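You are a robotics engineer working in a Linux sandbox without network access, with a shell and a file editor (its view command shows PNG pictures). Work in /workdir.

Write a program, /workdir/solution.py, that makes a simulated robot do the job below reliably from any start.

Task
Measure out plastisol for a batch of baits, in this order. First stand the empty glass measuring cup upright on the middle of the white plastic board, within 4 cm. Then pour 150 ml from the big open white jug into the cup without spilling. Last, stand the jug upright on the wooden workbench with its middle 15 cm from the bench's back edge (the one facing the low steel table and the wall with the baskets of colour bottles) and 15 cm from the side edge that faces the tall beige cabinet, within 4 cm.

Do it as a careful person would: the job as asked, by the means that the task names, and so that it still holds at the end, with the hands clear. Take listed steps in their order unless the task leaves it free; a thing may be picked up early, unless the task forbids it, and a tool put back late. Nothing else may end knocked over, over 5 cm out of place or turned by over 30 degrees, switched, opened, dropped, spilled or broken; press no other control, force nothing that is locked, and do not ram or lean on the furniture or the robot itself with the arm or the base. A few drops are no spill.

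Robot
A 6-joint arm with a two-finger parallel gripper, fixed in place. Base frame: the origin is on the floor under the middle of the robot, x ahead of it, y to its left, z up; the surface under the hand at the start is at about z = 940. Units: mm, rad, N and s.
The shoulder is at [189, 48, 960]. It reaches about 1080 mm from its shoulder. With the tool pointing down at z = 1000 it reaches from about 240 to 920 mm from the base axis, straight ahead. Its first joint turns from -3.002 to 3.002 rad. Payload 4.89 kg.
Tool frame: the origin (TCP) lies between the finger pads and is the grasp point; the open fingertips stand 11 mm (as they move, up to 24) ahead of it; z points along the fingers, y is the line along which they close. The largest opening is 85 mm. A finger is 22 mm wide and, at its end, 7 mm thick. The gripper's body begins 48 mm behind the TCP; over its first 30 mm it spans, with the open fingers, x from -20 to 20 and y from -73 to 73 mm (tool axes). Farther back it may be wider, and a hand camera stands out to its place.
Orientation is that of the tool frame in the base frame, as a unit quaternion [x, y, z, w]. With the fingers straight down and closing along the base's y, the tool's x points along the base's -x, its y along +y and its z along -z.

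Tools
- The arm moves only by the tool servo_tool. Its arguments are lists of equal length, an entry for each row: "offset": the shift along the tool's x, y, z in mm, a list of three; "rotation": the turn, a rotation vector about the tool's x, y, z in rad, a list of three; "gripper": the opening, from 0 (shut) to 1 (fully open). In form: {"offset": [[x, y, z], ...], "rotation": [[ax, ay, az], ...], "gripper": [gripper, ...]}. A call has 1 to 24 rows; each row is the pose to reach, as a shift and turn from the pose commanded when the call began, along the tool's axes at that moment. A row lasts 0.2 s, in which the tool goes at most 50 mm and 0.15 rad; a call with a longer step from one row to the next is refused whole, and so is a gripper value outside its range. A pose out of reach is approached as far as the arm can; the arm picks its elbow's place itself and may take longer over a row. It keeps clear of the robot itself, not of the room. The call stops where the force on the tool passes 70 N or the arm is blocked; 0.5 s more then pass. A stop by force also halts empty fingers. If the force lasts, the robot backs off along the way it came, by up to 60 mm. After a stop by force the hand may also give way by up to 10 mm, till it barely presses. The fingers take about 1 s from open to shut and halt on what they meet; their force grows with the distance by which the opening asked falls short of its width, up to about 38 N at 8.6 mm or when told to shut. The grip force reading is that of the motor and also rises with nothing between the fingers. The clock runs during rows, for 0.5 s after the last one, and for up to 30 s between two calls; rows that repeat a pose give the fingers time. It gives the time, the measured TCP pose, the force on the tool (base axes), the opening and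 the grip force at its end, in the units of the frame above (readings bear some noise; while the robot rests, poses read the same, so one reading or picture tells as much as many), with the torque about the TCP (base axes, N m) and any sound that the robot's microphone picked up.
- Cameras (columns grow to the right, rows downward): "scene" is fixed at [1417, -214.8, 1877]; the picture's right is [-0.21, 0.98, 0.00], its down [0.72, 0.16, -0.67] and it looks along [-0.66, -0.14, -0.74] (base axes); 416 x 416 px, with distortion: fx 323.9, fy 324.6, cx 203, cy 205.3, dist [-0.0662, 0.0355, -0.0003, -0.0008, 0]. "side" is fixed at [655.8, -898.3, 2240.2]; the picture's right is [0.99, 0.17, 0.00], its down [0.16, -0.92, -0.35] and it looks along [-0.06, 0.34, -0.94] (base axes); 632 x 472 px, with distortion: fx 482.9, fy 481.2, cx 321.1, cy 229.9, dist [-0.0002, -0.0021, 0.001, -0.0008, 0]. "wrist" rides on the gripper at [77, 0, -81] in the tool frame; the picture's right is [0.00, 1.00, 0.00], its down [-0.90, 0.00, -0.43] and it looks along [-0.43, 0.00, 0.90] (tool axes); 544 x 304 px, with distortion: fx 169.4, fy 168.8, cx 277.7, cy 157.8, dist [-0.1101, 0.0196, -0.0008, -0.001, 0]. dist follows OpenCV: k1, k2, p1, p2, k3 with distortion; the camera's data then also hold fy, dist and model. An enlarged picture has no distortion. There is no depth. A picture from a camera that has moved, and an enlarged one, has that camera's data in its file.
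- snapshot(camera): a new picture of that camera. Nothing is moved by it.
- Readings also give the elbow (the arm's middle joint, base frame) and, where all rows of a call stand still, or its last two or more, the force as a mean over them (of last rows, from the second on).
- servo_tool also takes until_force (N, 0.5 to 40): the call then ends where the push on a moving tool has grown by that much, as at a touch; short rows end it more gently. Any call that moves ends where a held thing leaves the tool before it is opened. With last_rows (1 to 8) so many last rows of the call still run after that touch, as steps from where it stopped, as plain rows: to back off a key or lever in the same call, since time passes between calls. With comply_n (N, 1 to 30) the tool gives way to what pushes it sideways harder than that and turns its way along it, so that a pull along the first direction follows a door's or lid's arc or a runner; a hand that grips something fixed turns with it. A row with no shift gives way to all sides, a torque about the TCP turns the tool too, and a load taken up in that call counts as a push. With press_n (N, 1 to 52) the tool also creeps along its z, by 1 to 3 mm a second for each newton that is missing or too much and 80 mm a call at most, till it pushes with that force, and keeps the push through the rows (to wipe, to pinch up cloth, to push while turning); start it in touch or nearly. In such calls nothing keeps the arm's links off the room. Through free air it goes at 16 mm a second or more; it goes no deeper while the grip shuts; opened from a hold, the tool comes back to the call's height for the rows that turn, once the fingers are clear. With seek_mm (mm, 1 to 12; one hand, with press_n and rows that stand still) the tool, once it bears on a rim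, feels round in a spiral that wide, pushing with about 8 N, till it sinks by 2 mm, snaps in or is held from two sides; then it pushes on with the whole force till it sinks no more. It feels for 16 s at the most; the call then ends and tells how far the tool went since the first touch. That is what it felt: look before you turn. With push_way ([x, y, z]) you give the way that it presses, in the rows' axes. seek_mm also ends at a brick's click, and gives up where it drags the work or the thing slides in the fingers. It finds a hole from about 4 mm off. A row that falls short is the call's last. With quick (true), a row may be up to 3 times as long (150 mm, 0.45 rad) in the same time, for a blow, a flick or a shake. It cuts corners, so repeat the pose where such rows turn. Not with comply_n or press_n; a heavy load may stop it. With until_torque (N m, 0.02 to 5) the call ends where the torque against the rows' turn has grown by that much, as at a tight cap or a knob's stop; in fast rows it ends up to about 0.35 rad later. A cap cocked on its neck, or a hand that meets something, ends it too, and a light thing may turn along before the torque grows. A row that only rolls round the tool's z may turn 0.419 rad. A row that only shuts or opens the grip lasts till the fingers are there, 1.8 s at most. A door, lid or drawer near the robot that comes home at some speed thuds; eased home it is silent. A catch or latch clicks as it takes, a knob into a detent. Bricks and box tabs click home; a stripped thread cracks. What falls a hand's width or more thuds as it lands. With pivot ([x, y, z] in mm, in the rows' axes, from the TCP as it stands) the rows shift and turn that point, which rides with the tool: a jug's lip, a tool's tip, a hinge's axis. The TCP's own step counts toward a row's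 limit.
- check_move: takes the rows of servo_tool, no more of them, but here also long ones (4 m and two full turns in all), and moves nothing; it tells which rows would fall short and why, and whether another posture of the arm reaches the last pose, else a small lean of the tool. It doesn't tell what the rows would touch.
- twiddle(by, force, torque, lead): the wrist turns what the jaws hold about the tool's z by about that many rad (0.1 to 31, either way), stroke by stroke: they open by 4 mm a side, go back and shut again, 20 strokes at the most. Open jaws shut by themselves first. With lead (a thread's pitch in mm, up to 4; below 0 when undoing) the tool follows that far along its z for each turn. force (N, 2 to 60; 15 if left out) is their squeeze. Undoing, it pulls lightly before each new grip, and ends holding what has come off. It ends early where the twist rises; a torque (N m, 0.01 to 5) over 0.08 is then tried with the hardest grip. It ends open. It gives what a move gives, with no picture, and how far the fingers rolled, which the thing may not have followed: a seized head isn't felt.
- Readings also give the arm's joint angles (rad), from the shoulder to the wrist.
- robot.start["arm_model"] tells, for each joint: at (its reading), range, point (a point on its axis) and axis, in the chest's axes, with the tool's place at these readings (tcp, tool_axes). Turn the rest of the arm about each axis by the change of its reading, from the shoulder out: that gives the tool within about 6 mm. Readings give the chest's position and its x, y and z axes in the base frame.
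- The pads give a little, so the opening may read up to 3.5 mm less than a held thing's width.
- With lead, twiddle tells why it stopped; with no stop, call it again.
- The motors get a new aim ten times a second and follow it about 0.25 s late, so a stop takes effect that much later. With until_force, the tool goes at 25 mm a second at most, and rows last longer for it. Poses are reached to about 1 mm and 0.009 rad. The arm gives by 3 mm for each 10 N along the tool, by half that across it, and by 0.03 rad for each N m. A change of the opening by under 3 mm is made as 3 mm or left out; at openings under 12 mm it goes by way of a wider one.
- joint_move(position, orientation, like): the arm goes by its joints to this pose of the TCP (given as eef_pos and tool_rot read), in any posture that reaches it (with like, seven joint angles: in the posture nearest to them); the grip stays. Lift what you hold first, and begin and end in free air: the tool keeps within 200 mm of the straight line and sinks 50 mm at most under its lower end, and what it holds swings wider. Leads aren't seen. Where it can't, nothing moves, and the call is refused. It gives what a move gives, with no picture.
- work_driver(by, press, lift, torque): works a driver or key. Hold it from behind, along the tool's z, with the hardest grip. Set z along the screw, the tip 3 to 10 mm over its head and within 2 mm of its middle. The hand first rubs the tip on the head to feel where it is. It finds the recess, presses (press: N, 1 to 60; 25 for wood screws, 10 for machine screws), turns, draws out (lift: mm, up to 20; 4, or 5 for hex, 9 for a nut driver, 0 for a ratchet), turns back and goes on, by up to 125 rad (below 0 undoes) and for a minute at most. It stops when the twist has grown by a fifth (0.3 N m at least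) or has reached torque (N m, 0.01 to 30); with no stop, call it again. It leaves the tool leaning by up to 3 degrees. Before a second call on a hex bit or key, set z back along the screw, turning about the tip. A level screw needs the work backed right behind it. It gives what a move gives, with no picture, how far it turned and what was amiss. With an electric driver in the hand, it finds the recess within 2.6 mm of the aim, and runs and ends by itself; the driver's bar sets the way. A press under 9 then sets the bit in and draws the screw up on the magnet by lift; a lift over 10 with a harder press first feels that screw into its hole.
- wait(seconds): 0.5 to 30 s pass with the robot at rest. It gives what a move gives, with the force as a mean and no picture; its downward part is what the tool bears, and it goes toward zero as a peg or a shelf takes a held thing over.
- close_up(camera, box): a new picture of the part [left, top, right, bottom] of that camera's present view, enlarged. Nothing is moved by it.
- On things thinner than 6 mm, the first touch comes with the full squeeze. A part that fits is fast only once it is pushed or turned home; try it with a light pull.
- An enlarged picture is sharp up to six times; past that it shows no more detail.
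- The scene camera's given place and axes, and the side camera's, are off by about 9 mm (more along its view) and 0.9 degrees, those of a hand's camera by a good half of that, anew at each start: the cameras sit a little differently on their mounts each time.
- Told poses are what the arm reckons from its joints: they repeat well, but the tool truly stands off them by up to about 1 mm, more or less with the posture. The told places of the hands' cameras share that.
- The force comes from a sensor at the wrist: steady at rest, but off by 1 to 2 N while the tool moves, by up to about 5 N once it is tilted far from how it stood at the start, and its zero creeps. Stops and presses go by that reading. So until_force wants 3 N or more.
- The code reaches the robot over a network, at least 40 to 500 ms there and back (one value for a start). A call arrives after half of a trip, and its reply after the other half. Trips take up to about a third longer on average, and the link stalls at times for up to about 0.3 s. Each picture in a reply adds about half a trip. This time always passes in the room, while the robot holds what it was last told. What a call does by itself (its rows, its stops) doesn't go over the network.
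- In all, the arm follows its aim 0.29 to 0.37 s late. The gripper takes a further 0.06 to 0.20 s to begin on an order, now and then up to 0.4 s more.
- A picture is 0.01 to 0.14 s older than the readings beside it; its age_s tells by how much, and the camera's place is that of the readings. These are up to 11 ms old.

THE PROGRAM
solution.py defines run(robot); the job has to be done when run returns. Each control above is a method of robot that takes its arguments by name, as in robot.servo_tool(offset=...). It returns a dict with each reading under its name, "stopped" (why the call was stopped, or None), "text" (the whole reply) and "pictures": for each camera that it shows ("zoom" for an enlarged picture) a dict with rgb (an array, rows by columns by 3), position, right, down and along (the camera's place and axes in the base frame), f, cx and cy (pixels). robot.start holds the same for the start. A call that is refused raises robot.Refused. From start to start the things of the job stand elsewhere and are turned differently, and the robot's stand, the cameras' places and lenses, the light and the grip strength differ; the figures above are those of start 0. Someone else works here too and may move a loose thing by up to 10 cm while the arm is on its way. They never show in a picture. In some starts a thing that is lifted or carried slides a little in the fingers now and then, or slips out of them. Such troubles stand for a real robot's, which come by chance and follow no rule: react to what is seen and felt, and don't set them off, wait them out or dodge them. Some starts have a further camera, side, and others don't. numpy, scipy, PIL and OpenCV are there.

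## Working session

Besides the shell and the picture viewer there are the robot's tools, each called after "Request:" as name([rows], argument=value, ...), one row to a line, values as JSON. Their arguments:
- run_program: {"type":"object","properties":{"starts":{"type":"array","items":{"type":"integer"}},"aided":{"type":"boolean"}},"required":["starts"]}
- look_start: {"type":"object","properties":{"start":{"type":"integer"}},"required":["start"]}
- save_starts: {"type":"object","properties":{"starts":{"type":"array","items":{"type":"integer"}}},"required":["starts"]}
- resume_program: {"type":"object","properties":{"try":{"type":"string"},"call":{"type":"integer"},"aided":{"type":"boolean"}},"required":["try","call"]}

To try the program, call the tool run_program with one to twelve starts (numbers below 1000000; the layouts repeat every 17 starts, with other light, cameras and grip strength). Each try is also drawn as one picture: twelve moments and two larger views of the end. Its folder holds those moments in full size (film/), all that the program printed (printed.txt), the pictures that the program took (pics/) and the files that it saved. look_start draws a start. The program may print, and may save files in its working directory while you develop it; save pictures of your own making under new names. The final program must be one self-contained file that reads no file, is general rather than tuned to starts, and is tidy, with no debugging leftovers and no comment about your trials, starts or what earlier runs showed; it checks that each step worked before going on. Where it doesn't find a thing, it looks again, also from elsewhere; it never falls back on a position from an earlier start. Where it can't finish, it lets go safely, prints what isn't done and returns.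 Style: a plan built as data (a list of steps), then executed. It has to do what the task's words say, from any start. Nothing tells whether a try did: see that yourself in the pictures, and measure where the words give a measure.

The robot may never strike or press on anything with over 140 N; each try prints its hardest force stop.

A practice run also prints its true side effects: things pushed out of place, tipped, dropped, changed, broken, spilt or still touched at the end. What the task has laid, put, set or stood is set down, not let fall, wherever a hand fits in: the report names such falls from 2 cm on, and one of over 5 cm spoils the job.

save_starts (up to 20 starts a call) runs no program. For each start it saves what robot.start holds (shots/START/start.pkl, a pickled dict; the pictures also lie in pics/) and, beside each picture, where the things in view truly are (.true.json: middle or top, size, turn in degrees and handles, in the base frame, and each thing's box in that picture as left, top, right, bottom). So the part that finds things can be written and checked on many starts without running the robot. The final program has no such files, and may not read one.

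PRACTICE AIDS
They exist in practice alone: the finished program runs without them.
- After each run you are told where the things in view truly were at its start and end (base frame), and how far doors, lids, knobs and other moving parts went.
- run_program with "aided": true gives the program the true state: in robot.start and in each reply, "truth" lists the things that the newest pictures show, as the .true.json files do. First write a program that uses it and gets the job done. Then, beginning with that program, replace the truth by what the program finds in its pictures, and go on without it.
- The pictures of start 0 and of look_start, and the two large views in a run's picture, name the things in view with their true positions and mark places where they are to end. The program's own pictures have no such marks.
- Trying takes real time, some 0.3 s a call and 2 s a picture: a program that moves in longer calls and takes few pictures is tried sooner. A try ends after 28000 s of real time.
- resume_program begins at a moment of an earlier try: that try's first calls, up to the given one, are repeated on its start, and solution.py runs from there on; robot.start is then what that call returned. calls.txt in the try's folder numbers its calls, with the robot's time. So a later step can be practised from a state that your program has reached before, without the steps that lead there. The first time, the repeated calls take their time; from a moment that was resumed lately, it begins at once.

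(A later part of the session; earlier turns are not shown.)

```bash
cd /workdir; cat src/30_hand.py src/35_things.py src/40_views.py
```

```text
class Hand:
    """The robot's controls, in terms of tool poses in the base frame."""

    def __init__(self, robot):
        self.robot, self.readings = robot, robot.start
        self.gripper = min(1.0, self.opening / FULL_OPENING)

    @property
    def tool(self):
        return pose(self.readings["eef_pos"], Rotation.from_quat(self.readings["tool_rot"]).as_matrix())

    @property
    def joints(self):
        return np.delete(self.readings["joint angles"], 2)

    @property
    def opening(self):
        return self.readings["opening"]

    @property
    def time(self):
        return self.readings["time"]

    def follow(self, poses, touch=None):
        """Runs through the poses. With touch (N) it ends at a touch and tells whether it did."""
        options = {"until_force": touch} if touch else {}
        for first in range(0, len(poses), 24):
            rows = [inverse(self.tool) @ P for P in poses[first:first + 24]]
            self.readings = self.robot.servo_tool(offset=[row[:3, 3].tolist() for row in rows],
                                                  rotation=[rotvec(row).tolist() for row in rows],
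                                                  gripper=[self.gripper] * len(rows), **options)
            stop = self.readings["stopped"]
            if stop and touch and "force" in stop:
                return True
            if stop or "out of reach" in self.readings["text"]:
                raise Trouble(stop or "a pose was out of reach")
        return False

    def move(self, goal, mm=25, rad=0.08, touch=None):
        return self.follow(line(self.tool, goal, mm, rad), touch)

    def sweep(self, poses, flips, pace=1.0):
        """Runs along closely spaced poses in as few rows as the arm can follow."""
        poses = [self.tool] + list(poses)
        q = joints_for(np.array(poses[1:]), flips)
        joint_steps = np.r_[0, np.abs(np.diff(q, axis=0)).max(1)]
        steps = np.array([gap(A, B) for A, B in zip(poses, poses[1:])])
        effort = np.r_[0, np.cumsum(np.c_[steps / [42, 0.135], joint_steps / 0.25].max(1))] / pace
        stops = np.linspace(0, effort[-1], 2 + int(effort[-1]))[1:]
        rows = []
        for at in np.interp(stops, effort, np.arange(len(poses))):
            k = min(int(at), len(poses) - 2)
            rows.append(partway(poses[k], poses[k + 1], at - k))
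        self.follow(rows)

    def grip(self, opening):
        self.gripper = opening / FULL_OPENING
        self.follow([self.tool] * 2)

    def weigh(self, seconds=0.5):
        """The downward force on the resting tool."""
        self.readings = self.robot.wait(seconds=seconds)
        return -self.readings["mean force"][2]

    def travel(self, goal, space):
        """Goes to a tool pose by joint moves, round whatever is in the way."""
        target = joints_for(goal, 1)
        way = space.way(self.joints, target) if space.room(target)[0] > -10 else None
        if way is None:
            raise Trouble("the arm finds no free way")
        for posture in way:
            legs = 1 + int(np.abs(posture - self.joints).max() / 0.9)
            for q in np.linspace(self.joints, posture, legs + 1)[1:]:
                T = tool_pose(q)
                self.readings = self.robot.joint_move(
                    position=T[:3, 3].tolist(),
                    orientation=Rotation.from_matrix(T[:3, :3]).as_quat().tolist(),
                    like=np.insert(q, 2, 0).tolist())
                if self.readings["stopped"]:
                    raise Trouble(self.readings["stopped"])


# ---------------------------------------------------------------- the things
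# A thing's frame lies in the middle of its foot, with z up and its handle towards -x.

CUP_HEIGHT, CUP_RIM_HEIGHT, CUP_RIM, CUP_FLOOR = 116.0, 108.0, 53.5, 5.0
JUG_HEIGHT, JUG_RADIUS, JUG_NECK = 288.0, 74.5, 19.0
JUG_PROFILE = np.array([(0, 66), (8, 74.5), (175, 74.5), (200, 71), (221, 58), (250, 31),
                        (262, 19), (288, 19)])
BOARD_SIZE, BOARD_FIELD, BOARD_THICKNESS = np.array([400.0, 225.0]), np.array([290.0, 220.0]), 11.0


def ring(radius, height, count):
    return radius * heading(np.linspace(-np.pi, np.pi, count, endpoint=False)) + height * Z


CUP_BALLS = np.array([(0, 0, 58, 60), (3, 0, 100, 62), (-72, 0, 55, 20), (-70, 0, 90, 22)], float)
JUG_BALLS = np.vstack([np.c_[ring(55, 20, 12), [22] * 12],
                       [(0, 0, z, 78) for z in (78, 115, 150, 178)], (-15, 0, 245, 45)])
JUG_SKIN = np.vstack([ring(np.interp(z, *JUG_PROFILE.T), z, 24) for z in np.linspace(176, 288, 15)])
HAND_SKIN = np.vstack([ring(40, z, 24) for z in range(-100, -230, -10)]
                      + [(-55, y, z) for y in (-17, 17) for z in (-84, -122)])


def load_of(balls, hold):
    """A held thing's balls in the tool frame. A hold is the tool's pose in the thing's frame."""
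    return np.c_[apply(inverse(hold), balls[:, :3]), balls[:, 3]]


def back(distance):
    return pose(-distance * Z)


def raised(T, height):
    return pose(height * Z) @ T


def about(point, axis, angle):
    return pose(point) @ turn(axis, angle) @ pose(-np.asarray(point, float))


def rim_hold(side, camera):
    """One finger deep inside the cup and one outside, near the handle."""
    out = heading(side * 133 * DEG)
    down = unit(-Z - 0.09 * out)
    return facing(47 * out + CUP_HEIGHT * Z + 40 * down, down, camera * np.cross(out, Z))


RIM_HOLDS = [rim_hold(side, camera) for side in (-1, 1) for camera in (1, -1)]
NECK_HOLDS = [facing(JUG_HEIGHT * Z, -Z, camera * X) for camera in (1, -1)]

# Fingers from above along the handle, deep in its recess. Tilted, the jug's neck bears on the knuckles.
HANDLE_LEAN = 14 * DEG
HANDLE_HOLD = facing([-53, 0, 215], -Z - np.tan(HANDLE_LEAN) * X, -X) @ back(24)
HANDLE_ENTRY = pose([-7, 0, 2]) @ HANDLE_HOLD


def sagged(angle, drop=0.0):
    """The handle hold once the level jug has slid down in the fingers, turning about its neck."""
    return about([-JUG_NECK, 0, JUG_HEIGHT], Y, angle) @ HANDLE_HOLD @ back(drop)


def rocked(jug, angle):
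    """The jug tipped forward on the edge of its foot."""
    return jug @ about([66, 0, 8], Y, angle)


def swinging(place, tilts):
    """Tool poses that tilt the jug about a fixed TCP, so that only the wrist's bend goes through 0."""
    away = np.asarray(place) - SHOULDER
    poses = []
    for tilt in tilts:
        axes = (turn(Y, tilt) @ HANDLE_HOLD)[:3, :3]
        aside = (WRIST_OFFSET - HAND_LENGTH * axes[0, 2]) / np.hypot(away[0], away[1])
        base = np.arctan2(away[1], away[0]) - np.arcsin(min(aside, 1))
        poses.append(standing(place, base - np.pi / 2) @ pose(axes=axes))
    return poses


def pouring(cup, azimuth, tilt, roll, hold):
    """The tool pose that has the jug's lip over the cup, as low as the hand and the jug allow."""
    lip = apply(cup, CUP_HEIGHT * Z) - 11 * heading(azimuth)
    jug = standing(lip, azimuth) @ turn(Y, tilt) @ pose([1 - JUG_NECK, 0, -JUG_HEIGHT]) @ turn(Z, roll)
    x, y, z = apply(inverse(cup), np.vstack([apply(jug, JUG_SKIN), apply(jug @ hold, HAND_SKIN)])).T
    beside = np.minimum(np.hypot(x, y) - 60, np.hypot(x - np.clip(x, -80, 55), y) - 14)
    return raised(jug, np.max(CUP_HEIGHT + 9 - z - np.maximum(beside, 0))) @ hold


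# ---------------------------------------------------------------- pictures

class View:
    """A picture and the place of its camera; mend is a rigid move that corrects that place."""

    def __init__(self, picture, mend=np.eye(4), tool=None, opening=None):
        self.picture, self.tool, self.opening = picture, tool, opening
        self.rgb = np.asarray(picture["rgb"], np.float32)
        self.height, self.width = self.rgb.shape[:2]
        axes = np.column_stack([picture[name] for name in ("right", "down", "along")])
        self.camera = mend @ pose(picture["position"], axes)
        self.eye = self.camera[:3, 3]
        self.focal = np.array([picture["f"], picture.get("fy") or picture["f"]])
        self.centre = np.array([picture["cx"], picture["cy"]])
        self.lens = np.zeros(5) if picture.get("dist") is None else np.asarray(picture["dist"], float)

    def project(self, points):
        x, y, z = np.moveaxis(apply(inverse(self.camera), points), -1, 0)
        x, y = np.clip([x, y] / np.maximum(z, 1), -9, 9)
        k1, k2, p1, p2, k3 = self.lens
        r2 = np.minimum(x * x + y * y, 5)
        scale = 1 + r2 * (k1 + r2 * (k2 + r2 * k3))
        bent = np.stack([x * scale + 2 * p1 * x * y + p2 * (r2 + 2 * x * x),
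                         y * scale + 2 * p2 * x * y + p1 * (r2 + 2 * y * y)], -1)
        return self.centre + self.focal * bent

    def rays(self, pixels):
        flat = ((np.asarray(pixels, float) - self.centre) / self.focal)[:, None]
        flat = cv2.undistortPointsIter(flat, np.eye(3), self.lens, None, None, (3, 60, 1e-7))[:, 0]
        return unit(np.c_[flat, np.ones(len(flat))] @ self.camera[:3, :3].T)

    def pixel(self, point):
        """The size of a pixel at the point, in mm."""
        return np.linalg.norm(point - self.eye, axis=-1) / self.focal[0]

    def sample(self, image, points):
        """The values of an image of this view at points in the room; NaN outside the picture."""
        u, v = np.moveaxis(self.project(points), -1, 0)
        return ndimage.map_coordinates(image, [v, u], order=1, cval=np.nan)

    def shade(self, mix, blur):
        """A mix of the logarithms of red, green and blue, smoothed; NaN where the fingers are."""
        image = ndimage.gaussian_filter(np.log(self.rgb + 12) @ np.asarray(mix, np.float32), blur)
        if self.tool is not None:
            half, tip = self.opening / 2, 25 - self.opening / 7
            pad = [(half - 1, tip), (half + 9, tip), (half - 1, tip - 45), (half + 17, tip - 45)]
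            links = [(half, tip - 40), (half + 28, tip - 36), (74, -62), (0, -72)]
            for part, side in product((pad, links), (1, -1)):
                corners = apply(self.tool, [(x, side * y, z) for x in (-13, 13) for y, z in part])
                cv2.fillConvexPoly(image, cv2.convexHull(np.int32(self.project(corners).round())), np.nan)
        return image


class Eyes:
    """Takes pictures, with the hand camera's place corrected by what the survey found."""

    def __init__(self, robot, hand):
        self.robot, self.hand = robot, hand
        self.mount = np.eye(4)
        self.first_tool = hand.tool

    def view(self, camera, picture):
        if camera != "wrist":
            return View(picture)
        tool = self.hand.tool
        return View(picture, tool @ self.mount @ inverse(tool), tool, self.hand.opening)

    def snapshot(self):
        return self.view("wrist", self.robot.snapshot(camera="wrist")["pictures"]["wrist"])

    def close_up(self, camera, point, radius):
        """An enlarged picture of all that is within radius of the point."""
        moved = self.hand.tool @ inverse(self.first_tool) if camera == "wrist" else np.eye(4)
        whole = View(self.robot.start["pictures"][camera], moved)
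        across = facing(point, point - whole.eye, whole.camera[:3, 0])
        pixels = whole.project(apply(across, ring(radius, 0, 12)))
        low, high = np.clip([pixels.min(0), pixels.max(0)], 0, [whole.width, whole.height]).astype(int)
        if (high - low).min() < 10:
            raise Trouble(f"the {camera} camera does not see that place")
        reply = self.robot.close_up(camera=camera, box=[*low.tolist(), *high.tolist()])
        return self.view(camera, reply["pictures"]["zoom"])
```

```bash
cd /workdir; cat src/50_finding.py src/60_gauge.py
```

```text
# ---------------------------------------------------------------- finding things in pictures

GREY, RED, BLUE, WOODY = (1 / 3, 1 / 3, 1 / 3), (1, 0, 0), (0, 0, 1), (1, 0, -1)
BENCH_HEIGHT = 940.0


def grid(centre, reach, step):
    """Points (rows, columns, 3) on the level plane round the centre."""
    steps = np.arange(-int(reach / step), int(reach / step) + 1) * step
    return np.asarray(centre, float) + steps[:, None] * X + steps[:, None, None] * Y


def mount_error(views, middle):
    """The rigid move of the hand camera on the tool that makes its views of the bench agree."""
    step = 2.0
    plane = grid(middle, 450, step)
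    plans, seen, wooden = [], [], []
    for view in views:
        fine, coarse = (view.sample(view.shade(GREY, blur), plane) for blur in (0.7, 3.0))
        plans.append(np.uint8(128 + 127 * np.tanh(np.nan_to_num(fine - coarse) / 0.08)))
        seen.append(ndimage.minimum_filter(np.isfinite(fine), 21))
        wooden.append(ndimage.minimum_filter(view.sample(view.shade(WOODY, 0.7), plane) > 0.25, 17))
    eyes, rays, tools, flat = [], [], [], []
    for a, b in combinations(range(len(views)), 2):
        here = cv2.goodFeaturesToTrack(plans[a], 600, 0.003, 6, mask=np.uint8(seen[a] & seen[b]), blockSize=9)
        if here is None:
            continue
        there = cv2.calcOpticalFlowPyrLK(plans[a], plans[b], here, None, winSize=(17, 17), maxLevel=2)[0]
        alike = [np.corrcoef(*(cv2.getRectSubPix(plans[k], (17, 17), spot[0].clip(0, len(plane) - 1)).ravel()
                               + np.eye(289)[0] for k, spot in ((a, p), (b, q))))[0, 1] > 0.8
                 for p, q in zip(here, there)]
        for p, q in zip(here[alike, 0], there[alike, 0]):
            ends = [plane[0, 0] + step * np.r_[spot, 0] for spot in (p, q)]
            tools.append([views[k].tool for k in (a, b)])
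            eyes.append([apply(inverse(views[k].tool), views[k].eye) for k in (a, b)])
            rays.append([unit(end - views[k].eye) @ views[k].tool[:3, :3] for k, end in zip((a, b), ends)])
            flat.append(wooden[a][int(p[1]), int(p[0])])
    if len(flat) < 40:
        raise Trouble("the views of the bench have too little in common")
    eyes, rays, tools = np.array(eyes), np.array(rays), np.array(tools)

    def mount(v):
        return pose(eyes[0, 0]) @ twist(3 * v[:3], 0.006 * v[3:]) @ pose(-eyes[0, 0])

    def misses(v):
        starts = np.einsum("nkij,nkj->kni", tools[..., :3, :3], apply(mount(v), eyes))
        starts += tools[..., :3, 3].swapaxes(0, 1)
        ways = np.einsum("nkij,nkj->kni", tools[..., :3, :3], rays @ mount(v)[:3, :3].T)
        hits = starts + ways * (middle[2] - starts[..., 2:]) / ways[..., 2:]
        apart = ((starts[0] - starts[1]) * unit(np.cross(*ways))).sum(1)
        return np.r_[apart, (hits[0] - hits[1])[flat, :2].ravel(), 0.5 * v]

    v = np.zeros(6)
    for scale in (4.0, 0.8):
        v = optimize.least_squares(misses, v, loss="cauchy", f_scale=scale).x
    DEBUG.append((len(flat), sum(flat), np.median(abs(misses(v))), v))
    return mount(v)
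DEBUG = []

def best_pose(score, guess, stages):
    """Searches round a standing pose, in stages of (reach, step, turn, turn step) in mm and degrees.

    score(spots, yaw) rates many places at once. Returns the best pose and its rating.
    """
    spot, yaw = guess[:3, 3], yaw_of(guess)
    for reach, step, swing, swing_step in stages:
        spots = grid(spot, reach, step).reshape(-1, 1, 3)
        yaws = yaw + np.arange(-swing, swing + 0.01, swing_step) * DEG
        ratings = np.array([score(spots, angle) for angle in yaws])
        row, column = np.unravel_index(np.argmax(ratings), ratings.shape)
        spot, yaw = spots[column, 0], yaws[row]
    return standing(spot, yaw), ratings.max()


def agreement(differences, scale):
    """From -1 to 1, how far the differences in each row are all well above 0. Unseen ones count 0."""
    return np.tanh(np.nan_to_num(differences) / scale).mean(-1)


def edge_score(views, mix, blur, points, outward, scale):
    """Rates places by how much higher the shade is just inside an outline than just outside."""
    images = [view.shade(mix, blur) for view in views]

    def score(spots, yaw):
        inner, outer = (spots + apply(turn(Z, yaw), points + side * outward) for side in (-1, 1))
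        return np.mean([agreement(view.sample(image, inner) - view.sample(image, outer), scale)
                        for view, image in zip(views, images)], 0)
    return score


def spot_bench(views, middle):
    """The corner of the wooden top that is nearest to the robot."""
    along = np.arange(10, 520, 20)[:, None]
    points = np.vstack([along * X, -along * Y])
    outward = np.repeat([Y, -X], len(along), 0)
    rough = best_pose(edge_score(views, RED, 1.5, points, 10 * outward, 0.9), pose(middle),
                      [(400, 12, 8, 4), (12, 4, 3, 1)])[0]
    return best_pose(edge_score(views, np.add(RED, WOODY), 0.8, points, 3 * outward, 1.5), rough, [(16, 1.5, 2, 0.5)])


def spot_board(views, guess, reach):
    """The board, by its white field between the grey handles."""
    x, y = BOARD_FIELD / 2
    share = np.linspace(-0.9, 0.9, 10)[:, None]
    points = np.vstack([share * x * X + y * Y, share * x * X - y * Y,
                        share * y * Y * 0.8 + x * X, share * y * Y * 0.8 - x * X])
    outward = np.repeat([Y, -Y, X, -X], len(share), 0)
    rough = best_pose(edge_score(views, BLUE, 2.0, points, 14 * outward, 0.5), guess,
                      [(reach, 15, 90, 10), (15, 4, 6, 2)])[0]
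    return best_pose(edge_score(views, BLUE, 1.0, points, 6 * outward, 0.5), rough, [(12, 1.5, 4, 1)])


def rim_radius(angles):
    return CUP_RIM + 14.5 * np.maximum(1 - np.abs(wrap(angles)) / (36 * DEG), 0) ** 2


def spot_cup(views, guess, stages):
    """The cup from above, by its dark rim, which thins out at the spout."""
    angles = np.arange(-177, 180, 6) * DEG
    spout = np.abs(angles) < 16 * DEG
    shades = {}

    def score(spots, yaw):
        width = 5.5 if len(spots) < 2000 else 8.0
        ratings = []
        for view in views:
            if (view, width) not in shades:
                shades[view, width] = view.shade(GREY, 0.27 * width / view.pixel(apply(guess, CUP_HEIGHT * Z)))
            inner, on, outer = (view.sample(shades[view, width], spots + CUP_RIM_HEIGHT * Z
                                            + (rim_radius(angles) + side)[:, None] * heading(angles + yaw))
                                for side in (-width, 0, width))
            ridge = np.minimum(inner, outer) - on
            ratings.append(agreement(ridge[:, ~spout], 0.6))
        return np.mean(ratings, 0)
    return best_pose(score, guess, stages)


def jug_outline(eye, spots, count):
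    """Where the outline of a jug at each spot lies on its skin, and the directions out of it."""
    outward = ring(1, 0, count)
    heights = np.r_[8, np.arange(170, 230, 6), JUG_HEIGHT]
    radii = np.interp(heights, *JUG_PROFILE.T)
    spread = (((spots - eye) * outward).sum(-1)[..., None] + radii) / (eye[2] - spots[..., 2:] - heights)
    widest = spread.argmax(-1)
    return spots + radii[widest, None] * outward + heights[widest, None] * Z, outward


def spot_jug_body(views, guess, reach):
    """The jug from above, by its white outline."""
    def stage(start, width, stages):
        images = [view.shade(BLUE, 0.4 * width / view.pixel(apply(guess, 190 * Z))) for view in views]

        def score(spots, yaw):
            ratings = []
            for view, image in zip(views, images):
                points, outward = jug_outline(view.eye, spots, 48)
                ratings.append(agreement(view.sample(image, points - width * outward)
                                         - view.sample(image, points + width * outward), 0.6))
            return np.mean(ratings, 0)
        return best_pose(score, start, stages)

    return stage(stage(guess, 9, [(reach, 7, 0, 1)])[0], 3, [(8, 1.5, 0, 1), (1.2, 0.3, 0, 1)])


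def crossing(view, image, points, across):
    """How sharply the image changes across the points, either way."""
    return np.abs(view.sample(image, points - across) - view.sample(image, points + across))


def spot_jug_mouth(view, body, reach):
    """The jug as placed by the ring of its mouth; it differs from the body's place if the jug leans."""
    image = view.shade(GREY, 0.5 / view.pixel(apply(body, JUG_HEIGHT * Z)))
    outward = ring(1, 0, 60)

    def score(spots, yaw):
        return np.mean([agreement(crossing(view, image, spots + JUG_HEIGHT * Z + radius * outward,
                                           0.7 * outward), 0.03) for radius in (17, 18, 19, 20)], 0)
    return best_pose(score, body, [(reach, 1, 0, 1), (1, 0.3, 0, 1)])


def spot_jug_handle(view, jug):
    """Turns the jug's pose to where two straight edges run outward over its shoulder."""
    image = view.shade(GREY, 0.8 / view.pixel(apply(jug, JUG_HEIGHT * Z)))
    radii = np.linspace(27, 55, 12)
    spine = -radii[:, None] * X + np.interp(radii, [38, 47, 53, 60], [258, 252, 240, 220])[:, None] * Z

    def score(spots, yaw):
        middle, aside = spots + apply(turn(Z, yaw), spine), heading(yaw + np.pi / 2)
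        sides = [agreement(crossing(view, image, middle + side * aside, 1.3 * aside), 0.12)
                 for side in (-8.3, 8.3)]
        return np.sqrt(sides[0] * sides[1])
    rough = best_pose(score, jug, [(1.5, 1.5, 180, 1.5)])[0]
    found, rating = best_pose(score, rough, [(0.8, 0.4, 2, 0.5)])
    return standing(jug[:3, 3], bearing(jug[:3, 3] - apply(found, -48 * X))), rating


def spot_hold(view):
    """How far the jug in the hand has sagged and dropped, by its outline beyond the fingers."""
    images = [view.shade(mix, 0.7) for mix in (GREY, WOODY)]
    slides = list(product(np.arange(-12, 21) * DEG, range(-9, 37, 3)))
    ratings = []
    for slide in slides:
        jug = view.tool @ inverse(sagged(*slide))
        points, outward = jug_outline(apply(inverse(jug), view.eye), np.zeros(3), 120)
        at_foot, near = points[:, 2] < 50, (outward[:, 0] < -0.1) & (points[:, 2] < 230)
        points = apply(jug, points)
        across = 1.5 * view.pixel(points)[:, None] * outward @ jug[:3, :3].T
        edges = np.tanh(sum(crossing(view, image, points, across) for image in images) / 0.2)
        ratings.append(np.mean([np.nansum(edges[part]) / (np.isfinite(edges[part]).sum() + 2)
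                                for part in (near & at_foot, near & ~at_foot)]))
    return slides[np.argmax(ratings)], max(ratings)


# ---------------------------------------------------------------- reading the level in the cup

def inner_radius(level):
    return 40.8 + 0.085 * level


def millilitres(level):
    low, high = inner_radius(0), inner_radius(level)
    return np.pi * level * (low * low + low * high + high * high) / 3000


def cup_offset(view, cup):
    """By how many pixels the cup's outline lies off its place in a slanting view, and how well it fits."""
    foot, pixel = cup[:3, 3], view.pixel(cup[:3, 3])
    front = bearing(view.eye - foot)
    angles = front + np.linspace(-110, 110, 80) * DEG
    heights = np.linspace(10, 95, 22)[:, None]
    curves = [(rim_radius(angles - yaw_of(cup)) + side)[:, None] * heading(angles) + CUP_RIM_HEIGHT * Z
              for side in (2.3, -1.2)]
    curves += [(inner_radius(heights) + 3.2) * heading(front + side * np.pi / 2) + heights * Z
               for side in (-1, 1)]
    curves += [42.5 * heading(front + np.linspace(-75, 75, 40) * DEG)]
    slopes = np.stack(np.gradient(view.shade(GREY, 0.8 / pixel))[::-1], -1) / pixel
    slopes /= np.sqrt((slopes ** 2).sum(-1, keepdims=True) + 0.08 ** 2)
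    reach = int(60 / pixel)
    slopes = np.pad(np.float32(slopes), [(reach, reach), (reach, reach), (0, 0)])
    fit = 0
    for curve, weight in zip(curves, (1, 1, 0.6, 0.6, 1)):
        pixels = view.project(foot + curve).clip(0, [view.width - 1, view.height - 1])
        normals = unit(np.gradient(view.project(foot + curve), axis=0)[:, ::-1] * [1, -1])
        fit += weight * np.abs(sum(slopes[v:v + 2 * reach + 1, u:u + 2 * reach + 1] @ np.float32(normal)
                                   for (u, v), normal in zip(np.int32(pixels.round()), normals))) / len(curve)
    DEBUG.append(fit)
    return np.array(np.unravel_index(np.argmax(fit), fit.shape))[::-1] - reach, fit.max()


class Gauge:
    """Reads how much is in the cup, by comparing pictures of the fixed camera with one of it empty.

    The near and the far wall are unrolled, so that the liquid's foot and its top become level lines.
    """

    STEP = 0.25
    LEVELS = np.arange(-14, 62, STEP)

    def __init__(self, view, cup):
        offset, self.fit = cup_offset(view, cup)
        foot = apply(cup, CUP_FLOOR * Z)
        angles = bearing(view.eye - foot) + np.linspace(-56, 56, 96) * DEG + np.array([0, np.pi])[:, None, None]
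        levels = self.LEVELS[:, None, None]
        pixels = view.project(foot + inner_radius(levels) * heading(angles) + levels * Z) + offset
        self.pixels = np.moveaxis(pixels, -1, 0)[::-1]
        self.blur = 0.55 / np.linalg.norm(unit(view.eye - foot)[:2]) / self.STEP
        self.empty = self.walls(view)

    def walls(self, view):
        """Brightness and blue-green tint by wall (near, far), level and direction."""
        return np.array([ndimage.map_coordinates(view.shade(mix, 0.7), self.pixels, order=1, mode="nearest")
                         for mix in (GREY, (-2, 1, 1))])

    def edges(self, walls):
        """The size of the step at each level, in each eighth of each wall."""
        parts = walls.reshape(walls.shape[:3] + (8, -1)).mean(-1)
        return 2.5 * self.blur * np.linalg.norm(ndimage.gaussian_filter1d(parts, self.blur, 2, order=1), axis=0)

    def profiles(self, view):
        walls = self.walls(view)
        new = np.minimum(self.edges(walls), self.edges(walls - self.empty))
        near, far = np.log1p(np.minimum(new, 0.15) / 0.012).mean(-1)
        change = np.linalg.norm(ndimage.uniform_filter(walls - self.empty, (1, 1, 5, 7)), axis=0)
        wet = np.clip(change / 0.04 - 0.5, 0, 1).mean(-1)
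        tint = np.median((walls - self.empty)[1], -1)
        return near, far, wet, tint
```

```bash
cd /workdir; cat src/70_job.py; cat dev/stub.py dev/d2.py
```

```text
# ---------------------------------------------------------------- what is known, and looking

TARGET_ML = 150.0
JUG_PLACE = np.array([150.0, -150.0, 0.0])
SURVEY_POSES = [facing([280, -430, 1370], -Z, -X), facing([400, -380, 1370], -Z, Y),
                facing([540, -330, 1370], [0.45, 0, -1], X)]


class Job:
    """The robot and what it has found. The bench's frame lies at its back corner by the cabinet."""

    def __init__(self, robot):
        self.hand = Hand(robot)
        self.eyes = Eyes(robot, self.hand)
        self.watcher = View(robot.start["pictures"]["scene"]).eye
        self.bench = self.board = self.cup = self.jug = None
        self.held = self.hold = self.jug_weight = None
        self.sag = self.poured = 0.0

    def space(self, low=False, without=None, load=(), opening=None):
        """The room to move in. Unless low, it leaves out a hand's width over the whole bench."""
        opening = self.hand.opening if opening is None else opening
        if self.bench is None:
            return Space([([150, -1500, 0], [2000, -150, 1240])], [], opening)
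        x, y, top = self.bench[:3, 3]
        boxes = [([x, y - 1200, 0], [x + 1800, y, top + (BOARD_THICKNESS if low else 85)]),
                 ([x - 2000, y - 800, 0], [x - 470, y, 2500])]
        shapes = {"cup": [(0, 62, CUP_HEIGHT), (-70, 20, CUP_HEIGHT - 8)],
                  "jug": [(0, 76, 200), (0, 58, 232), (-40, 25, 268), (0, 22, JUG_HEIGHT)]}
        posts = []
        for name, parts in shapes.items():
            thing = getattr(self, name)
            for along, radius, height in parts if thing is not None and name != without else []:
                x, y, z = apply(thing, [along, 0, height])
                posts.append((x, y, radius, z))
        return Space(boxes, posts, opening, load)

    def carrying(self, name, hold):
        balls = CUP_BALLS if name == "cup" else JUG_BALLS
        return self.space(True, name, load_of(balls, hold), 20)

    def bearing_of_watcher(self):
        away = self.watcher - self.board[:3, 3]
        return np.arctan2(away[1], away[0])


def look_down(job, point, height, aside=0.0):
    """Brings the hand camera over the point, with the point clear of the fingers in its picture."""
    inward = unit((SHOULDER - point) * [1, 1, 0])
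    poses, costs = [], []
    for nearer in (0, 60, 120, 200):
        eye = point + height * Z + nearer * inward + aside * np.cross(Z, inward)
        for yaw in np.arange(0, 360, 20) * DEG:
            for dip in (24 * DEG, 14 * DEG, 4 * DEG):
                camera = facing(eye, point - eye, heading(yaw)) @ turn(Y, -dip)
                poses.append(camera @ inverse(CAMERA_ON_TOOL))
                costs.append(nearer / 25 + 3 * abs(dip - 18 * DEG))
    space = job.space()
    q = joints_for(np.array(poses), 1)
    costs = np.where(space.room(q) > 20, costs + np.abs(q - job.hand.joints).max(1), np.inf)
    job.hand.travel(poses[np.argmin(costs)], space)


# ---------------------------------------------------------------- moving the cup and the jug

def plan_move(job, name, holds, places, lift, approach, opening):
    """The first hold and place that the arm can serve, and the way between."""
    thing = getattr(job, name)
    bare = job.space(True, name, opening=opening)
    for place in places:
        for hold in holds:
            if not all(bare.allows([end @ hold, end @ hold @ back(approach)], 1) for end in (thing, place)):
                continue
            height = max(thing[2, 3] + lift, place[2, 3] + lift - BOARD_THICKNESS)
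            start, goal = (raised(end @ hold, height - end[2, 3]) for end in (thing, place))
            way = job.carrying(name, hold).route(start, goal, 1)
            if way:
                return hold, place, [start] + way
    raise Trouble(f"the arm finds no way to carry the {name}")


def take(job, name, hold, widths):
    """Shuts the fingers on the thing and checks that they hold the part that was meant."""
    job.hand.grip(0)
    if not widths[0] < job.hand.opening < widths[1]:
        raise Trouble(f"the fingers missed the {name}")
    job.held, job.hold = name, hold


def lift(job, goal, unloaded):
    """Lifts the held thing and returns its weight."""
    job.hand.move(goal, mm=8)
    weight = job.hand.weigh() - unloaded
    if weight < 1.5 or job.hand.opening < 2:
        raise Trouble(f"the {job.held} did not come up with the hand")
    return weight


def release(job, opening):
    job.hand.grip(opening)
    job.held = job.hold = None


def shift(job, name, holds, places, rise, approach, opening, widths):
    """Picks a standing thing up from above and stands it at one of the places."""
    hand = job.hand
    hold, place, way = plan_move(job, name, holds, places, rise, approach, opening)
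    hand.grip(opening)
    hand.travel(getattr(job, name) @ hold @ back(approach), job.space())
    confirm(job, name)
    unloaded = hand.weigh()
    if hand.move(getattr(job, name) @ hold, mm=5, touch=12):
        raise Trouble(f"the fingers met the {name} on their way in")
    take(job, name, hold, widths)
    lift(job, way[0], unloaded)
    hand.sweep(way[1:], 1, pace=0.6)
    hand.move(raised(place @ hold, -8), mm=4, touch=7)
    release(job, opening)
    setattr(job, name, place)
    hand.move(hand.tool @ back(approach - max(0, hand.tool[2, 3] - (place @ hold)[2, 3])), mm=12)


def place_cup(job):
    """Stands the cup on the board, turned so that its scales don't hide the level from the camera."""
    find_board(job)
    find_cup(job)
    turns = np.array([0, 180, 20, -20, 160, 200, 45, -45, 135, 225, 90, -90]) * DEG
    places = [standing(job.board[:3, 3], job.bearing_of_watcher() + angle) for angle in turns]
    shift(job, "cup", RIM_HOLDS, places, rise=45, approach=85, opening=38, widths=(2.5, 11))


def shift_jug(job, places):
    """Moves the standing jug by its neck, low over the bench."""
    shift(job, "jug", NECK_HOLDS, places, rise=30, approach=60, opening=62, widths=(28, 46))


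# ---------------------------------------------------------------- the jug's way to the cup and back

LEVEL = 89 * DEG
ROCK = 40 * DEG


def pouring_line(job):
    """The direction and roll to pour with that leave the fixed camera the freest view of the cup."""
    space = job.space(True, "cup")
    options = [(azimuth * DEG, (18 if azimuth < 165 else -18) * DEG) for azimuth in range(105, 230, 5)]
    options.sort(key=lambda option: abs(np.cos(option[0] - job.bearing_of_watcher())))
    for azimuth, roll in options:
        poses = [pouring(job.cup, azimuth, tilt * DEG, roll, HANDLE_HOLD) for tilt in range(92, 132, 3)]
        if Space(space.boxes, [], 20).allows(poses, -1, 12):
            return azimuth, roll
    raise Trouble("the cup is out of reach for pouring")


def ways_to_cup(job, sag, origin):
    """Yields swings that tilt the jug level, their wrist bends and the way on to over the cup."""
    hold = sagged(sag)
    space = job.carrying("jug", hold)
    tilts = np.r_[np.arange(0, LEVEL + sag - DEG, 3 * DEG), LEVEL + sag]
    flips = np.where(tilts + HANDLE_LEAN < np.pi / 2, 1, -1)
    over = pouring(job.cup, pouring_line(job)[0], LEVEL + 4 * DEG, 0, hold)
    lowest = np.min(apply(over @ inverse(hold), JUG_BALLS[:, :3])[:, 2] - JUG_BALLS[:, 3])
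    over = raised(over, job.cup[2, 3] + CUP_HEIGHT + 42 - lowest)
    places = [apply(job.bench, [x, y, z]) for x in range(100, 400, 20) for y in range(-240, -90, 20)
              for z in (300, 315, 335, 360, 400)]
    places.sort(key=lambda place: 0.6 * np.linalg.norm(place - origin) + 0.5 * place[2]
                + np.linalg.norm(place - over[:3, 3]))
    tried = 0
    for place in places:
        swing = swinging(place, tilts)
        if tried < 12 and space.allows(swing, flips, 20):
            tried += 1
            way = space.route(swing[-1], over, -1, rise=40, margin=25, detours=30)
            if way:
                yield swing, flips, way


def plan_fetch(job, jug):
    """The jug's way from where it stands to over the cup, if it needs no great turn."""
    lifted = raised(jug @ HANDLE_HOLD, 40)
    entry = [jug @ HANDLE_ENTRY @ back(100), jug @ HANDLE_ENTRY, jug @ HANDLE_HOLD, lifted]
    if job.space(True, "jug", opening=32).allows(entry, 1):
        for swing, flips, way in ways_to_cup(job, 0, lifted[:3, 3]):
            distance, angle = gap(lifted, swing[10])
            start = line(lifted, swing[10], 10, 0.05)
            if distance < 150 and angle < 42 * DEG and job.carrying("jug", HANDLE_HOLD).allows(start, 1):
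                return lifted, (start + swing[11:], np.r_[[1] * len(start), flips[11:]]), (way, -1)
    return None


def ready_places(job):
    """Yields places, clear of the board and of the jug's last place, to take the jug up from."""
    spots = [apply(job.bench, [x, y, 0]) for x in range(210, 80, -20) for y in (-120, -90, -210, -240)]
    for spot in spots:
        on_board = np.abs(apply(inverse(job.board), spot))[:2] - BOARD_SIZE / 2
        if (np.linalg.norm(np.maximum(on_board, 0)) > JUG_RADIUS + 10
                and np.linalg.norm(spot - apply(job.bench, JUG_PLACE)) > 62):
            yield standing(spot, yaw_of(swinging(spot + 50 * X, [ROCK])[0] @ inverse(HANDLE_HOLD)))


def ready_jug(job):
    find_jug(job)
    place = next((place for place in ready_places(job) if plan_fetch(job, place)), None)
    if place is None:
        raise Trouble("the arm finds no way to take the jug to the cup")
    shift_jug(job, [place])


def fetch_jug(job):
    """Takes the jug by its handle and brings it, lying level, over the cup."""
    hand = job.hand
    if not plan_fetch(job, job.jug):
        ready_jug(job)
    find_jug(job)
    plan = plan_fetch(job, job.jug)
    if not plan:
        raise Trouble("the jug does not stand ready")
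    hand.grip(32)
    hand.travel(job.jug @ HANDLE_ENTRY @ back(100), job.space())
    confirm(job, "jug")
    unloaded = hand.weigh()
    if hand.move(job.jug @ HANDLE_ENTRY, mm=5, touch=12):
        raise Trouble("the fingers met the jug on their way in")
    hand.move(job.jug @ HANDLE_HOLD, mm=2)
    take(job, "jug", HANDLE_HOLD, (13, 21))
    job.sag = 0.0
    job.jug_weight = lift(job, plan[0], unloaded)
    for way in plan[1:]:
        check_hold(job)
        hand.sweep(*way)
    check_hold(job)


def plan_return(job, spot):
    """The ways from over the cup to a spot on the bench, and the jug's pose there."""
    space, bare = job.carrying("jug", job.hold), job.space(True, "jug", opening=32)
    last = int((ROCK + job.sag) / (3 * DEG)) + 3
    for swing, flips, way in ways_to_cup(job, job.sag, spot + JUG_HEIGHT * Z):
        places = [standing(spot, yaw * DEG) for yaw in range(0, 360, 15)]
        places.sort(key=lambda place: np.dot(gap(swing[last], rocked(place, ROCK) @ job.hold), [1, 150]))
        for place in places:
            rocking = [rocked(place, angle) @ job.hold for angle in np.linspace(ROCK, 0, 9)]
            if bare.allows(rocking + [rocking[-1] @ back(100)], 1, 15):
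                landing = space.route(swing[last], raised(rocking[0], 28), 1, detours=0)
                if landing:
                    bends = np.r_[flips[last:][::-1], [1] * len(landing)]
                    return (way[::-1] + swing[-1:], -1), (swing[last:][::-1] + landing, bends), place
    raise Trouble("the arm finds no way to take the jug back")


def return_jug(job, spot):
    """Sets the jug down on the edge of its foot and rocks it upright."""
    hand = job.hand
    check_hold(job)
    crossing, swing, place = plan_return(job, spot)
    hand.move(crossing[0][0], mm=30, rad=0.12)
    hand.sweep(*crossing)
    check_hold(job)
    hand.sweep(*swing)
    check_hold(job)
    hold = job.hold
    hand.move(raised(rocked(place, ROCK) @ hold, -10), mm=5, touch=4)
    early = hand.tool[2, 3] - (rocked(place, ROCK) @ hold)[2, 3]
    hand.follow([raised(rocked(place, share * ROCK) @ hold, share * early)
                 for share in np.linspace(1, 0, 13)[1:] ** 1.3])
    release(job, 32)
    job.jug = place
    clear = hand.tool @ inverse(HANDLE_HOLD) @ HANDLE_ENTRY
    hand.follow(line(hand.tool, clear, 3, 1) + line(clear, clear @ back(100), 12, 1))


import pickle
JUG, CUP = 'plastisol jug', 'measuring cup'
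def true_jug(t):
    T = t[JUG]; y = T['yaw'] * DEG; return standing(np.r_[T['centre'][:2], T['foot_top_z'][0]], y)
def true_cup(t):
    T = t[CUP]; y = T['yaw'] * DEG; return standing(np.r_[T['centre'][:2], T['foot_top_z'][0]] + 19 * heading(y), y)
class Rec:
    """Records everything that passes."""
    def __init__(s, robot):
        s.robot = robot; s.start = robot.start; s.Refused = robot.Refused; s.truth = {}; s.pics = []; s.log = []; s.tag = ''; s.note(robot.start, 'start', {})
    def note(s, r, name, kw):
        for x in r.get('truth') or []:
            if x['name'] in (JUG, CUP, 'white board', 'workbench top', 'plastic board'): s.truth[x['name']] = x
        if 'eef_pos' in r: s.T = pose(r['eef_pos'], Rotation.from_quat(r['tool_rot']).as_matrix()); s.r = r
        s.log.append(dict(name=name, tag=s.tag, T=s.T, truth=dict(s.truth), **{k: r.get(k) for k in ('time', 'mean force', 'contact_force', 'wrist_torque', 'opening', 'gripper_force', 'stopped', 'joint angles')}))
        if name in ('snapshot', 'close_up'):
            s.pics.append(dict(list(r['pictures'].values())[0], tag=s.tag, cam=kw['camera'], kind=name, T=s.T, truth=dict(s.truth), time=s.r['time'], opening=s.r['opening']))
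        return r
    def __getattr__(s, name): return lambda **kw: s.note(getattr(s.robot, name)(**kw), name, kw)
    def save(s): pickle.dump(s.pics, open('mypics.pkl', 'wb')); pickle.dump(s.log, open('log.pkl', 'wb'))
def read_marks(job):
    R = job.hand.robot; R.tag = 'end'; job.eyes.close_up('scene', apply(job.cup, 55 * Z), 100)
    R.tag = 'marks'; job.hand.grip(85); sp = job.space(True); c = apply(job.cup, 36 * Z); best = []
    for az in range(0, 360, 10):
        eye = c + 175 * heading(az * DEG) + 32 * Z
        T = facing(eye, c - eye, -Z) @ inverse(CAMERA_ON_TOOL); q = joints_for(T, 1)
        if sp.room(q)[0] > 12 and q[4] > 0.35: best.append((abs(wrap(az * DEG - yaw_of(job.cup) + np.pi / 2)), az, T))
    if best: job.hand.travel(min(best)[2], sp); job.eyes.close_up('wrist', c + 15 * Z, 75)
def survey(job):
    hand = job.hand; R = hand.robot; R.tag = 'survey'
    if hand.tool[2, 3] < 1320: hand.move(raised(hand.tool, 1330 - hand.tool[2, 3]))
    for T in SURVEY_POSES: hand.travel(T, job.space()); job.eyes.snapshot()
    b = R.truth['workbench top']['top']; job.bench = pose([b[0] - 490, b[1] + 380, 940])
    job.board = pose(R.truth['white board']['top']); job.cup = true_cup(R.truth); job.jug = true_jug(R.truth)
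def find_board(job):
    R = job.hand.robot; job.board = pose(R.truth['white board']['top'])
def find_cup(job):
    R = job.hand.robot; R.tag = 'cup'; p = apply(job.cup, CUP_HEIGHT * Z)
    look_down(job, p, 260); job.eyes.snapshot(); job.eyes.close_up('wrist', p, 110); job.cup = true_cup(R.truth)
def find_jug(job):
    R = job.hand.robot; R.tag = 'jug'; p = apply(job.jug, 220 * Z)
    look_down(job, p, 250); job.eyes.snapshot(); job.eyes.close_up('wrist', p, 95); job.jug = true_jug(R.truth)
def confirm(job, name):
    R = job.hand.robot; R.tag = 'near ' + name; job.eyes.snapshot()
    new = true_cup(R.truth) if name == 'cup' else true_jug(R.truth); d = gap(new, getattr(job, name))[0]; setattr(job, name, new)
    if d > 5: raise Trouble(f'{name} moved {d:.0f}')
def check_hold(job):
    R = job.hand.robot; R.tag = 'hold'; job.eyes.snapshot(); t = R.truth[JUG]
    c, h = apply(inverse(job.hand.tool), [t['centre'], t['handles'][0]])
    lam = np.arctan2(h[0] - c[0], c[2] - h[2]) - np.arctan2(56, 82)
    print('hold', round(job.hand.time), round(lam / DEG), c.round(), h.round(), end='; ')
    if job.hand.opening < 8: raise Trouble('lost')
    if job.hand.tool[2, 2] < -.95:
        if h[2] > 24: raise Trouble('slid')
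        return
    ss = np.arange(-6, 25, .5) * DEG
    job.sag = ss[np.argmin([abs(apply(inverse(sagged(s)), [-2, 0, 144])[0] - c[0]) for s in ss])]; job.hold = sagged(job.sag); print('sag', round(job.sag / DEG), end='; ')
def pour(job):
    hand = job.hand; R = hand.robot; az, roll = pouring_line(job); th = 103.5 + (6.3 - job.jug_weight) * 2.0
    print('\nW %.1f az %.0f cam %.0f cupyaw %.0f grip %.0f' % (job.jug_weight, az / DEG, job.bearing_of_watcher() / DEG, yaw_of(job.cup) / DEG, hand.readings['gripper_force']))
    hand.move(pouring(job.cup, az, (th - 1) * DEG, roll, job.hold), mm=22, rad=0.09); check_hold(job)
    R.tag = 'empty'; job.eyes.close_up('scene', apply(job.cup, 50 * Z), 85); R.tag = 'pour'
    tot = rate = 0; t0 = hand.time; n = 0
    while tot < 132 and n < 40:
        if rate < 9:
            hand.move(pouring(job.cup, az, th * DEG, roll, job.hold)); th += 1.0; w = hand.weigh(); t = hand.time
            print('| %.1f:' % (tilt_of(hand.tool @ inverse(job.hold)) / DEG), end=' ')
        w2 = hand.weigh(); new = 100 * (w - w2) / (hand.time - t); w, t = w2, hand.time; n += 1
        if new < 5 and tot == 0: new = 0
        tot += (.25 * rate + .75 * new) * (t - t0) if rate < 9 else new * (t - t0); t0 = t; rate = new; print('%.0f(%.0f)' % (rate, tot), end=' ')
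        if tot: job.eyes.close_up('scene', apply(job.cup, 50 * Z), 85)
    hand.move(pouring(job.cup, az, (th - 7) * DEG, roll, job.hold), rad=.13); R.tag = 'back'; job.eyes.close_up('scene', apply(job.cup, 50 * Z), 85); print()
def run(robot):
    R = Rec(robot); job = Job(R)
    def retry(f):
        for k in range(3):
            try: return f(job)
            except Trouble as e:
                print('RETRY', round(job.hand.time), e)
                if job.hand.tool[2, 2] > -.9: raise
                if job.held and job.hand.opening > 2: job.hand.move(raised(job.hand.tool, -50), mm=5, touch=6)
                release(job, 62 if job.hand.tool[2, 3] > 1220 else 38); job.hand.move(job.hand.tool @ back(80), mm=12); R.tag = 'after'; job.eyes.snapshot(); job.cup = true_cup(R.truth); job.jug = true_jug(R.truth)
    try:
        survey(job); retry(place_cup); find_cup(job); print('cup', round(job.hand.time), (job.cup - job.board)[:3, 3].round())
        retry(fetch_jug); pour(job); return_jug(job, apply(job.bench, JUG_PLACE)); find_jug(job); print('jug', round(job.hand.time), (job.jug[:3, 3] - apply(job.bench, JUG_PLACE)).round())
        read_marks(job)
    except Exception as e:
        import traceback; print(traceback.format_exc()[-600:])
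    finally: R.save()
```

```bash
cd /workdir; cat dev/data.py dev/v7.py dev/fake.py dev/pick.py dev/sheet.py; ls runs | tail -40; nproc
```

```text
import pickle, glob, sys
sys.path.insert(0,'/workdir/dev')
from sl import *
from sheet import sheet
def runs(*pats):
    for p in pats:
        for f in sorted(glob.glob(f'/workdir/runs/{p}*/mypics.pkl')): yield f.split('/')[-2].replace('_start','/'), pickle.load(open(f,'rb'))
def dots(im, px, col=(255,0,0), r=0):
    for u,v in np.reshape(px,(-1,2)): cv2.circle(im,(int(round(u)),int(round(v))),r,col,-1)
np.set_printoptions(suppress=True, precision=1, linewidth=200)
def ortho(v,c,half,n):
    g=np.linspace(-half,half,n); pts=apply(c,np.stack(np.broadcast_arrays(g[None,:],-g[:,None],0*g[:,None]),-1)); px=v.project(pts).astype(np.float32)
    return cv2.remap(v.rgb,px[...,0],px[...,1],cv2.INTER_LINEAR).astype(np.uint8)
def wv(p,M=np.eye(4)): return View(p,p['T']@M@inverse(p['T']),p['T'],p['opening'])
MID=np.array([450.,-450,940])
from data import *
ims=[]
for n,P in runs('038','039'):
    e=[p for p in P if p['tag']=='empty']
    if not e: continue
    p=e[0]; c=true_cup(p['truth']); g=Gauge(View(p),c); fit=DEBUG[-1]; o=np.unravel_index(fit.argmax(),fit.shape); yy,xx=np.mgrid[:len(fit),:len(fit)]
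    print(n,np.array(o)[::-1]-len(fit)//2,'%.2f %.2f'%(g.fit,fit[np.hypot(xx-o[1],yy-o[0])>12].max()),end='; ')
    F=[p for p in P if p['tag'] in('pour','back')][-6:]; im=np.zeros((len(g.LEVELS),6*70,3),np.uint8)
    for k,q in enumerate(F):
        near,far,wet,tint=g.profiles(View(q)); y=np.arange(len(near))[::-1]
        for val,col in ((wet[1]*60,(60,60,255)),(tint[0]*300,(150,150,0)),(far*25,(0,200,0)),(near*25,(255,255,255))): cv2.polylines(im,[np.int32(np.c_[k*70+val.clip(0,68),y])],False,col)
    for z in (0,27): im[len(near)-1-int((z+14)*4),::4]=(255,0,0)
    im[:,-2:]=255; cv2.putText(im,n,(5,14),0,.5,(255,255,0)); ims.append(im)
sheet(ims,'../v/a.png',4,420)
"""Kinematic stand-in for the robot, to check the planning offline."""
import sys, pickle, time, importlib; sys.path.insert(0,'/workdir')
import solution as S
from solution import *
from surv import truth
class Fake:
    class Refused(Exception): pass
    def __init__(s, n):
        s.start = pickle.load(open(f'/workdir/shots/{n}/start.pkl','rb')); s.q = np.delete(s.start['joint angles'],2); s.T = tool_pose(s.q); s.t = 0; s.op = 85; s.width=6; s.trav=0; s.w=0
    def reply(s): return {'eef_pos': s.T[:3,3], 'tool_rot': Rotation.from_matrix(s.T[:3,:3]).as_quat(), 'joint angles': np.insert(s.q,2,0), 'opening': s.op, 'time': s.t, 'stopped': None, 'text': '', 'mean force':[0,0,-5.5*(s.op==s.width)], 'gripper_force':0}
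    def servo_tool(s, offset, rotation, gripper, **k):
        T0 = s.T
        for o, r in zip(offset, rotation):
            T = T0 @ twist(o, r); d, a = gap(s.T, T); assert d <= 50 and a <= .15, (d, a); s.T = T; s.t += .2; s.trav += (s.op==17)
        s.q = min([joints_for(s.T, f) for f in (1,-1)], key=lambda q: np.nan_to_num(abs(q[3]-1.5), nan=9)); s.op = gripper[-1]*85 or s.width; s.t += .8
        return s.reply()
    def joint_move(s, like, **k): s.q = np.delete(like,2); s.T = tool_pose(s.q); s.t += 2; return s.reply()
    def wait(s, seconds): s.t += 1.2; return s.reply()
S.confirm = lambda *a: None; S.check_hold = lambda *a: None; S.find_board = lambda j: None
S.find_cup = lambda job: look_down(job, apply(job.cup, CUP_HEIGHT*Z), 260)
S.find_jug = lambda job: look_down(job, apply(job.jug, 220*Z), 250)
_t = S.take
def take(job, name, hold, widths): job.hand.robot.width = int(np.mean(widths)); _t(job, name, hold, widths); print('(neck)' if widths[0]>25 else '', end='')
S.take = take
def one(n, rng=None):
    R = Fake(n); job = Job(R); t = truth(n); hand = job.hand; t0=time.time()
    if hand.tool[2, 3] < 1320: hand.move(raised(hand.tool, 1330 - hand.tool[2, 3]))
    for T in SURVEY_POSES[:3]: hand.travel(T, job.space())
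    b = t['workbench top']['top']; job.bench = pose([b[0]-490, b[1]+380, 940]); job.board = pose(t['white board']['top']); job.cup = true_cup(t); job.jug = true_jug(t)
    if rng:
        while True:
            job.jug = standing(apply(job.bench,[rng.uniform(75,215),rng.uniform(-170,-64),0]), rng.uniform(-3.14,3.14))
            job.cup = standing(apply(job.bench,[rng.uniform(50,190),rng.uniform(-280,-160),0]), rng.normal(0,.4))
            if gap(job.jug,job.cup)[0]>165: break
        job.watcher = job.board[:3,3]+1000*heading(rng.uniform(0,6.28))+1000*Z
    print(n, 'cam', round(job.bearing_of_watcher()/DEG), 'jug',(job.jug-job.bench)[:2,3].round(), round(yaw_of(job.jug)/DEG), 'cup',(job.cup-job.bench)[:2,3].round(), end=' ')
    try:
        place_cup(job); print('yaw', round(wrap(yaw_of(job.cup)-job.bearing_of_watcher())/DEG), 't', round(R.t), end=' '); S.find_cup(job)
        fetch_jug(job); print('az', round(pouring_line(job)[0]/DEG), 'trav', round(R.trav), 't', round(R.t), end=' ')
        if n%2: job.sag=14*DEG; job.hold = sagged(job.sag); print('lag',end=' ')
        return_jug(job, apply(job.bench, JUG_PLACE)); S.find_jug(job); print('yaw', round(yaw_of(job.jug)/DEG), 'trav', round(R.trav), 't', round(R.t), 'cpu %.1f'%(time.time()-t0))
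    except Trouble as e: print('TROUBLE', e)
if __name__=='__main__':
    for n in range(20): one(n, np.random.default_rng(n+int(sys.argv[1])) if len(sys.argv)>1 else None)
import pickle, sys, glob
sys.path.insert(0,'/workdir/dev')
from sheet import sheet
nc,w=int(sys.argv[1]),int(sys.argv[2]); tags=sys.argv[3].split(','); kind=sys.argv[4]; ims=[]
for d in sys.argv[5:]:
    for f in sorted(glob.glob(f'/workdir/runs/{d}/mypics.pkl')):
        ims+=[p['rgb'] for p in pickle.load(open(f,'rb')) if p['tag'] in tags and kind in ('any',p['kind'])]
print(len(ims)); sheet(ims,'/workdir/v/a.png',nc,w)
import pickle, cv2, numpy as np, sys, glob
def sheet(ims, out, nc=3, w=600):
    rows = []
    ims = [cv2.resize(np.ascontiguousarray(i), (w, int(i.shape[0] * w / i.shape[1])), interpolation=cv2.INTER_CUBIC if w > i.shape[1] else cv2.INTER_AREA) for i in ims]
    for i in range(0, len(ims), nc):
        r = ims[i:i + nc]; h = max(x.shape[0] for x in r)
        row = np.zeros((h, w * nc, 3), np.uint8)
        for k, x in enumerate(r): row[:x.shape[0], k * w:(k + 1) * w] = x
        rows.append(row)
    cv2.imwrite(out, np.vstack(rows)[:, :, ::-1])
if __name__ == '__main__':
    nc, w = int(sys.argv[1]), int(sys.argv[2]); ims = []
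    for d in sys.argv[3:]:
        if d.endswith('.png'): ims.append(cv2.imread(d)[:, :, ::-1])
        else: ims += [p['rgb'] for p in pickle.load(open(glob.glob(f'/workdir/runs/{d}*/mypics.pkl')[0], 'rb'))]
    sheet(ims, '/workdir/v/a.png', nc, w)
024_start5
025_start11
026_start11
026_start5
027_start11
028_start11
029_start11
030_start0
030_start1
030_start11
030_start2
030_start4
030_start5
031_start5
032_start5
033_start12
034_start12
035_start1
035_start12
035_start2
036_start1
037_start1
038_start20
038_start21
038_start22
038_start23
038_start24
038_start25
038_start26
038_start28
038_start30
038_start32
039_start21
039_start23
039_start25
039_start26
039_start27
039_start29
039_start31
039_start32
2
```

```bash
cd /workdir; python dev/pick.py 5 330 back any '038*' '039*'
```

```text
15
```

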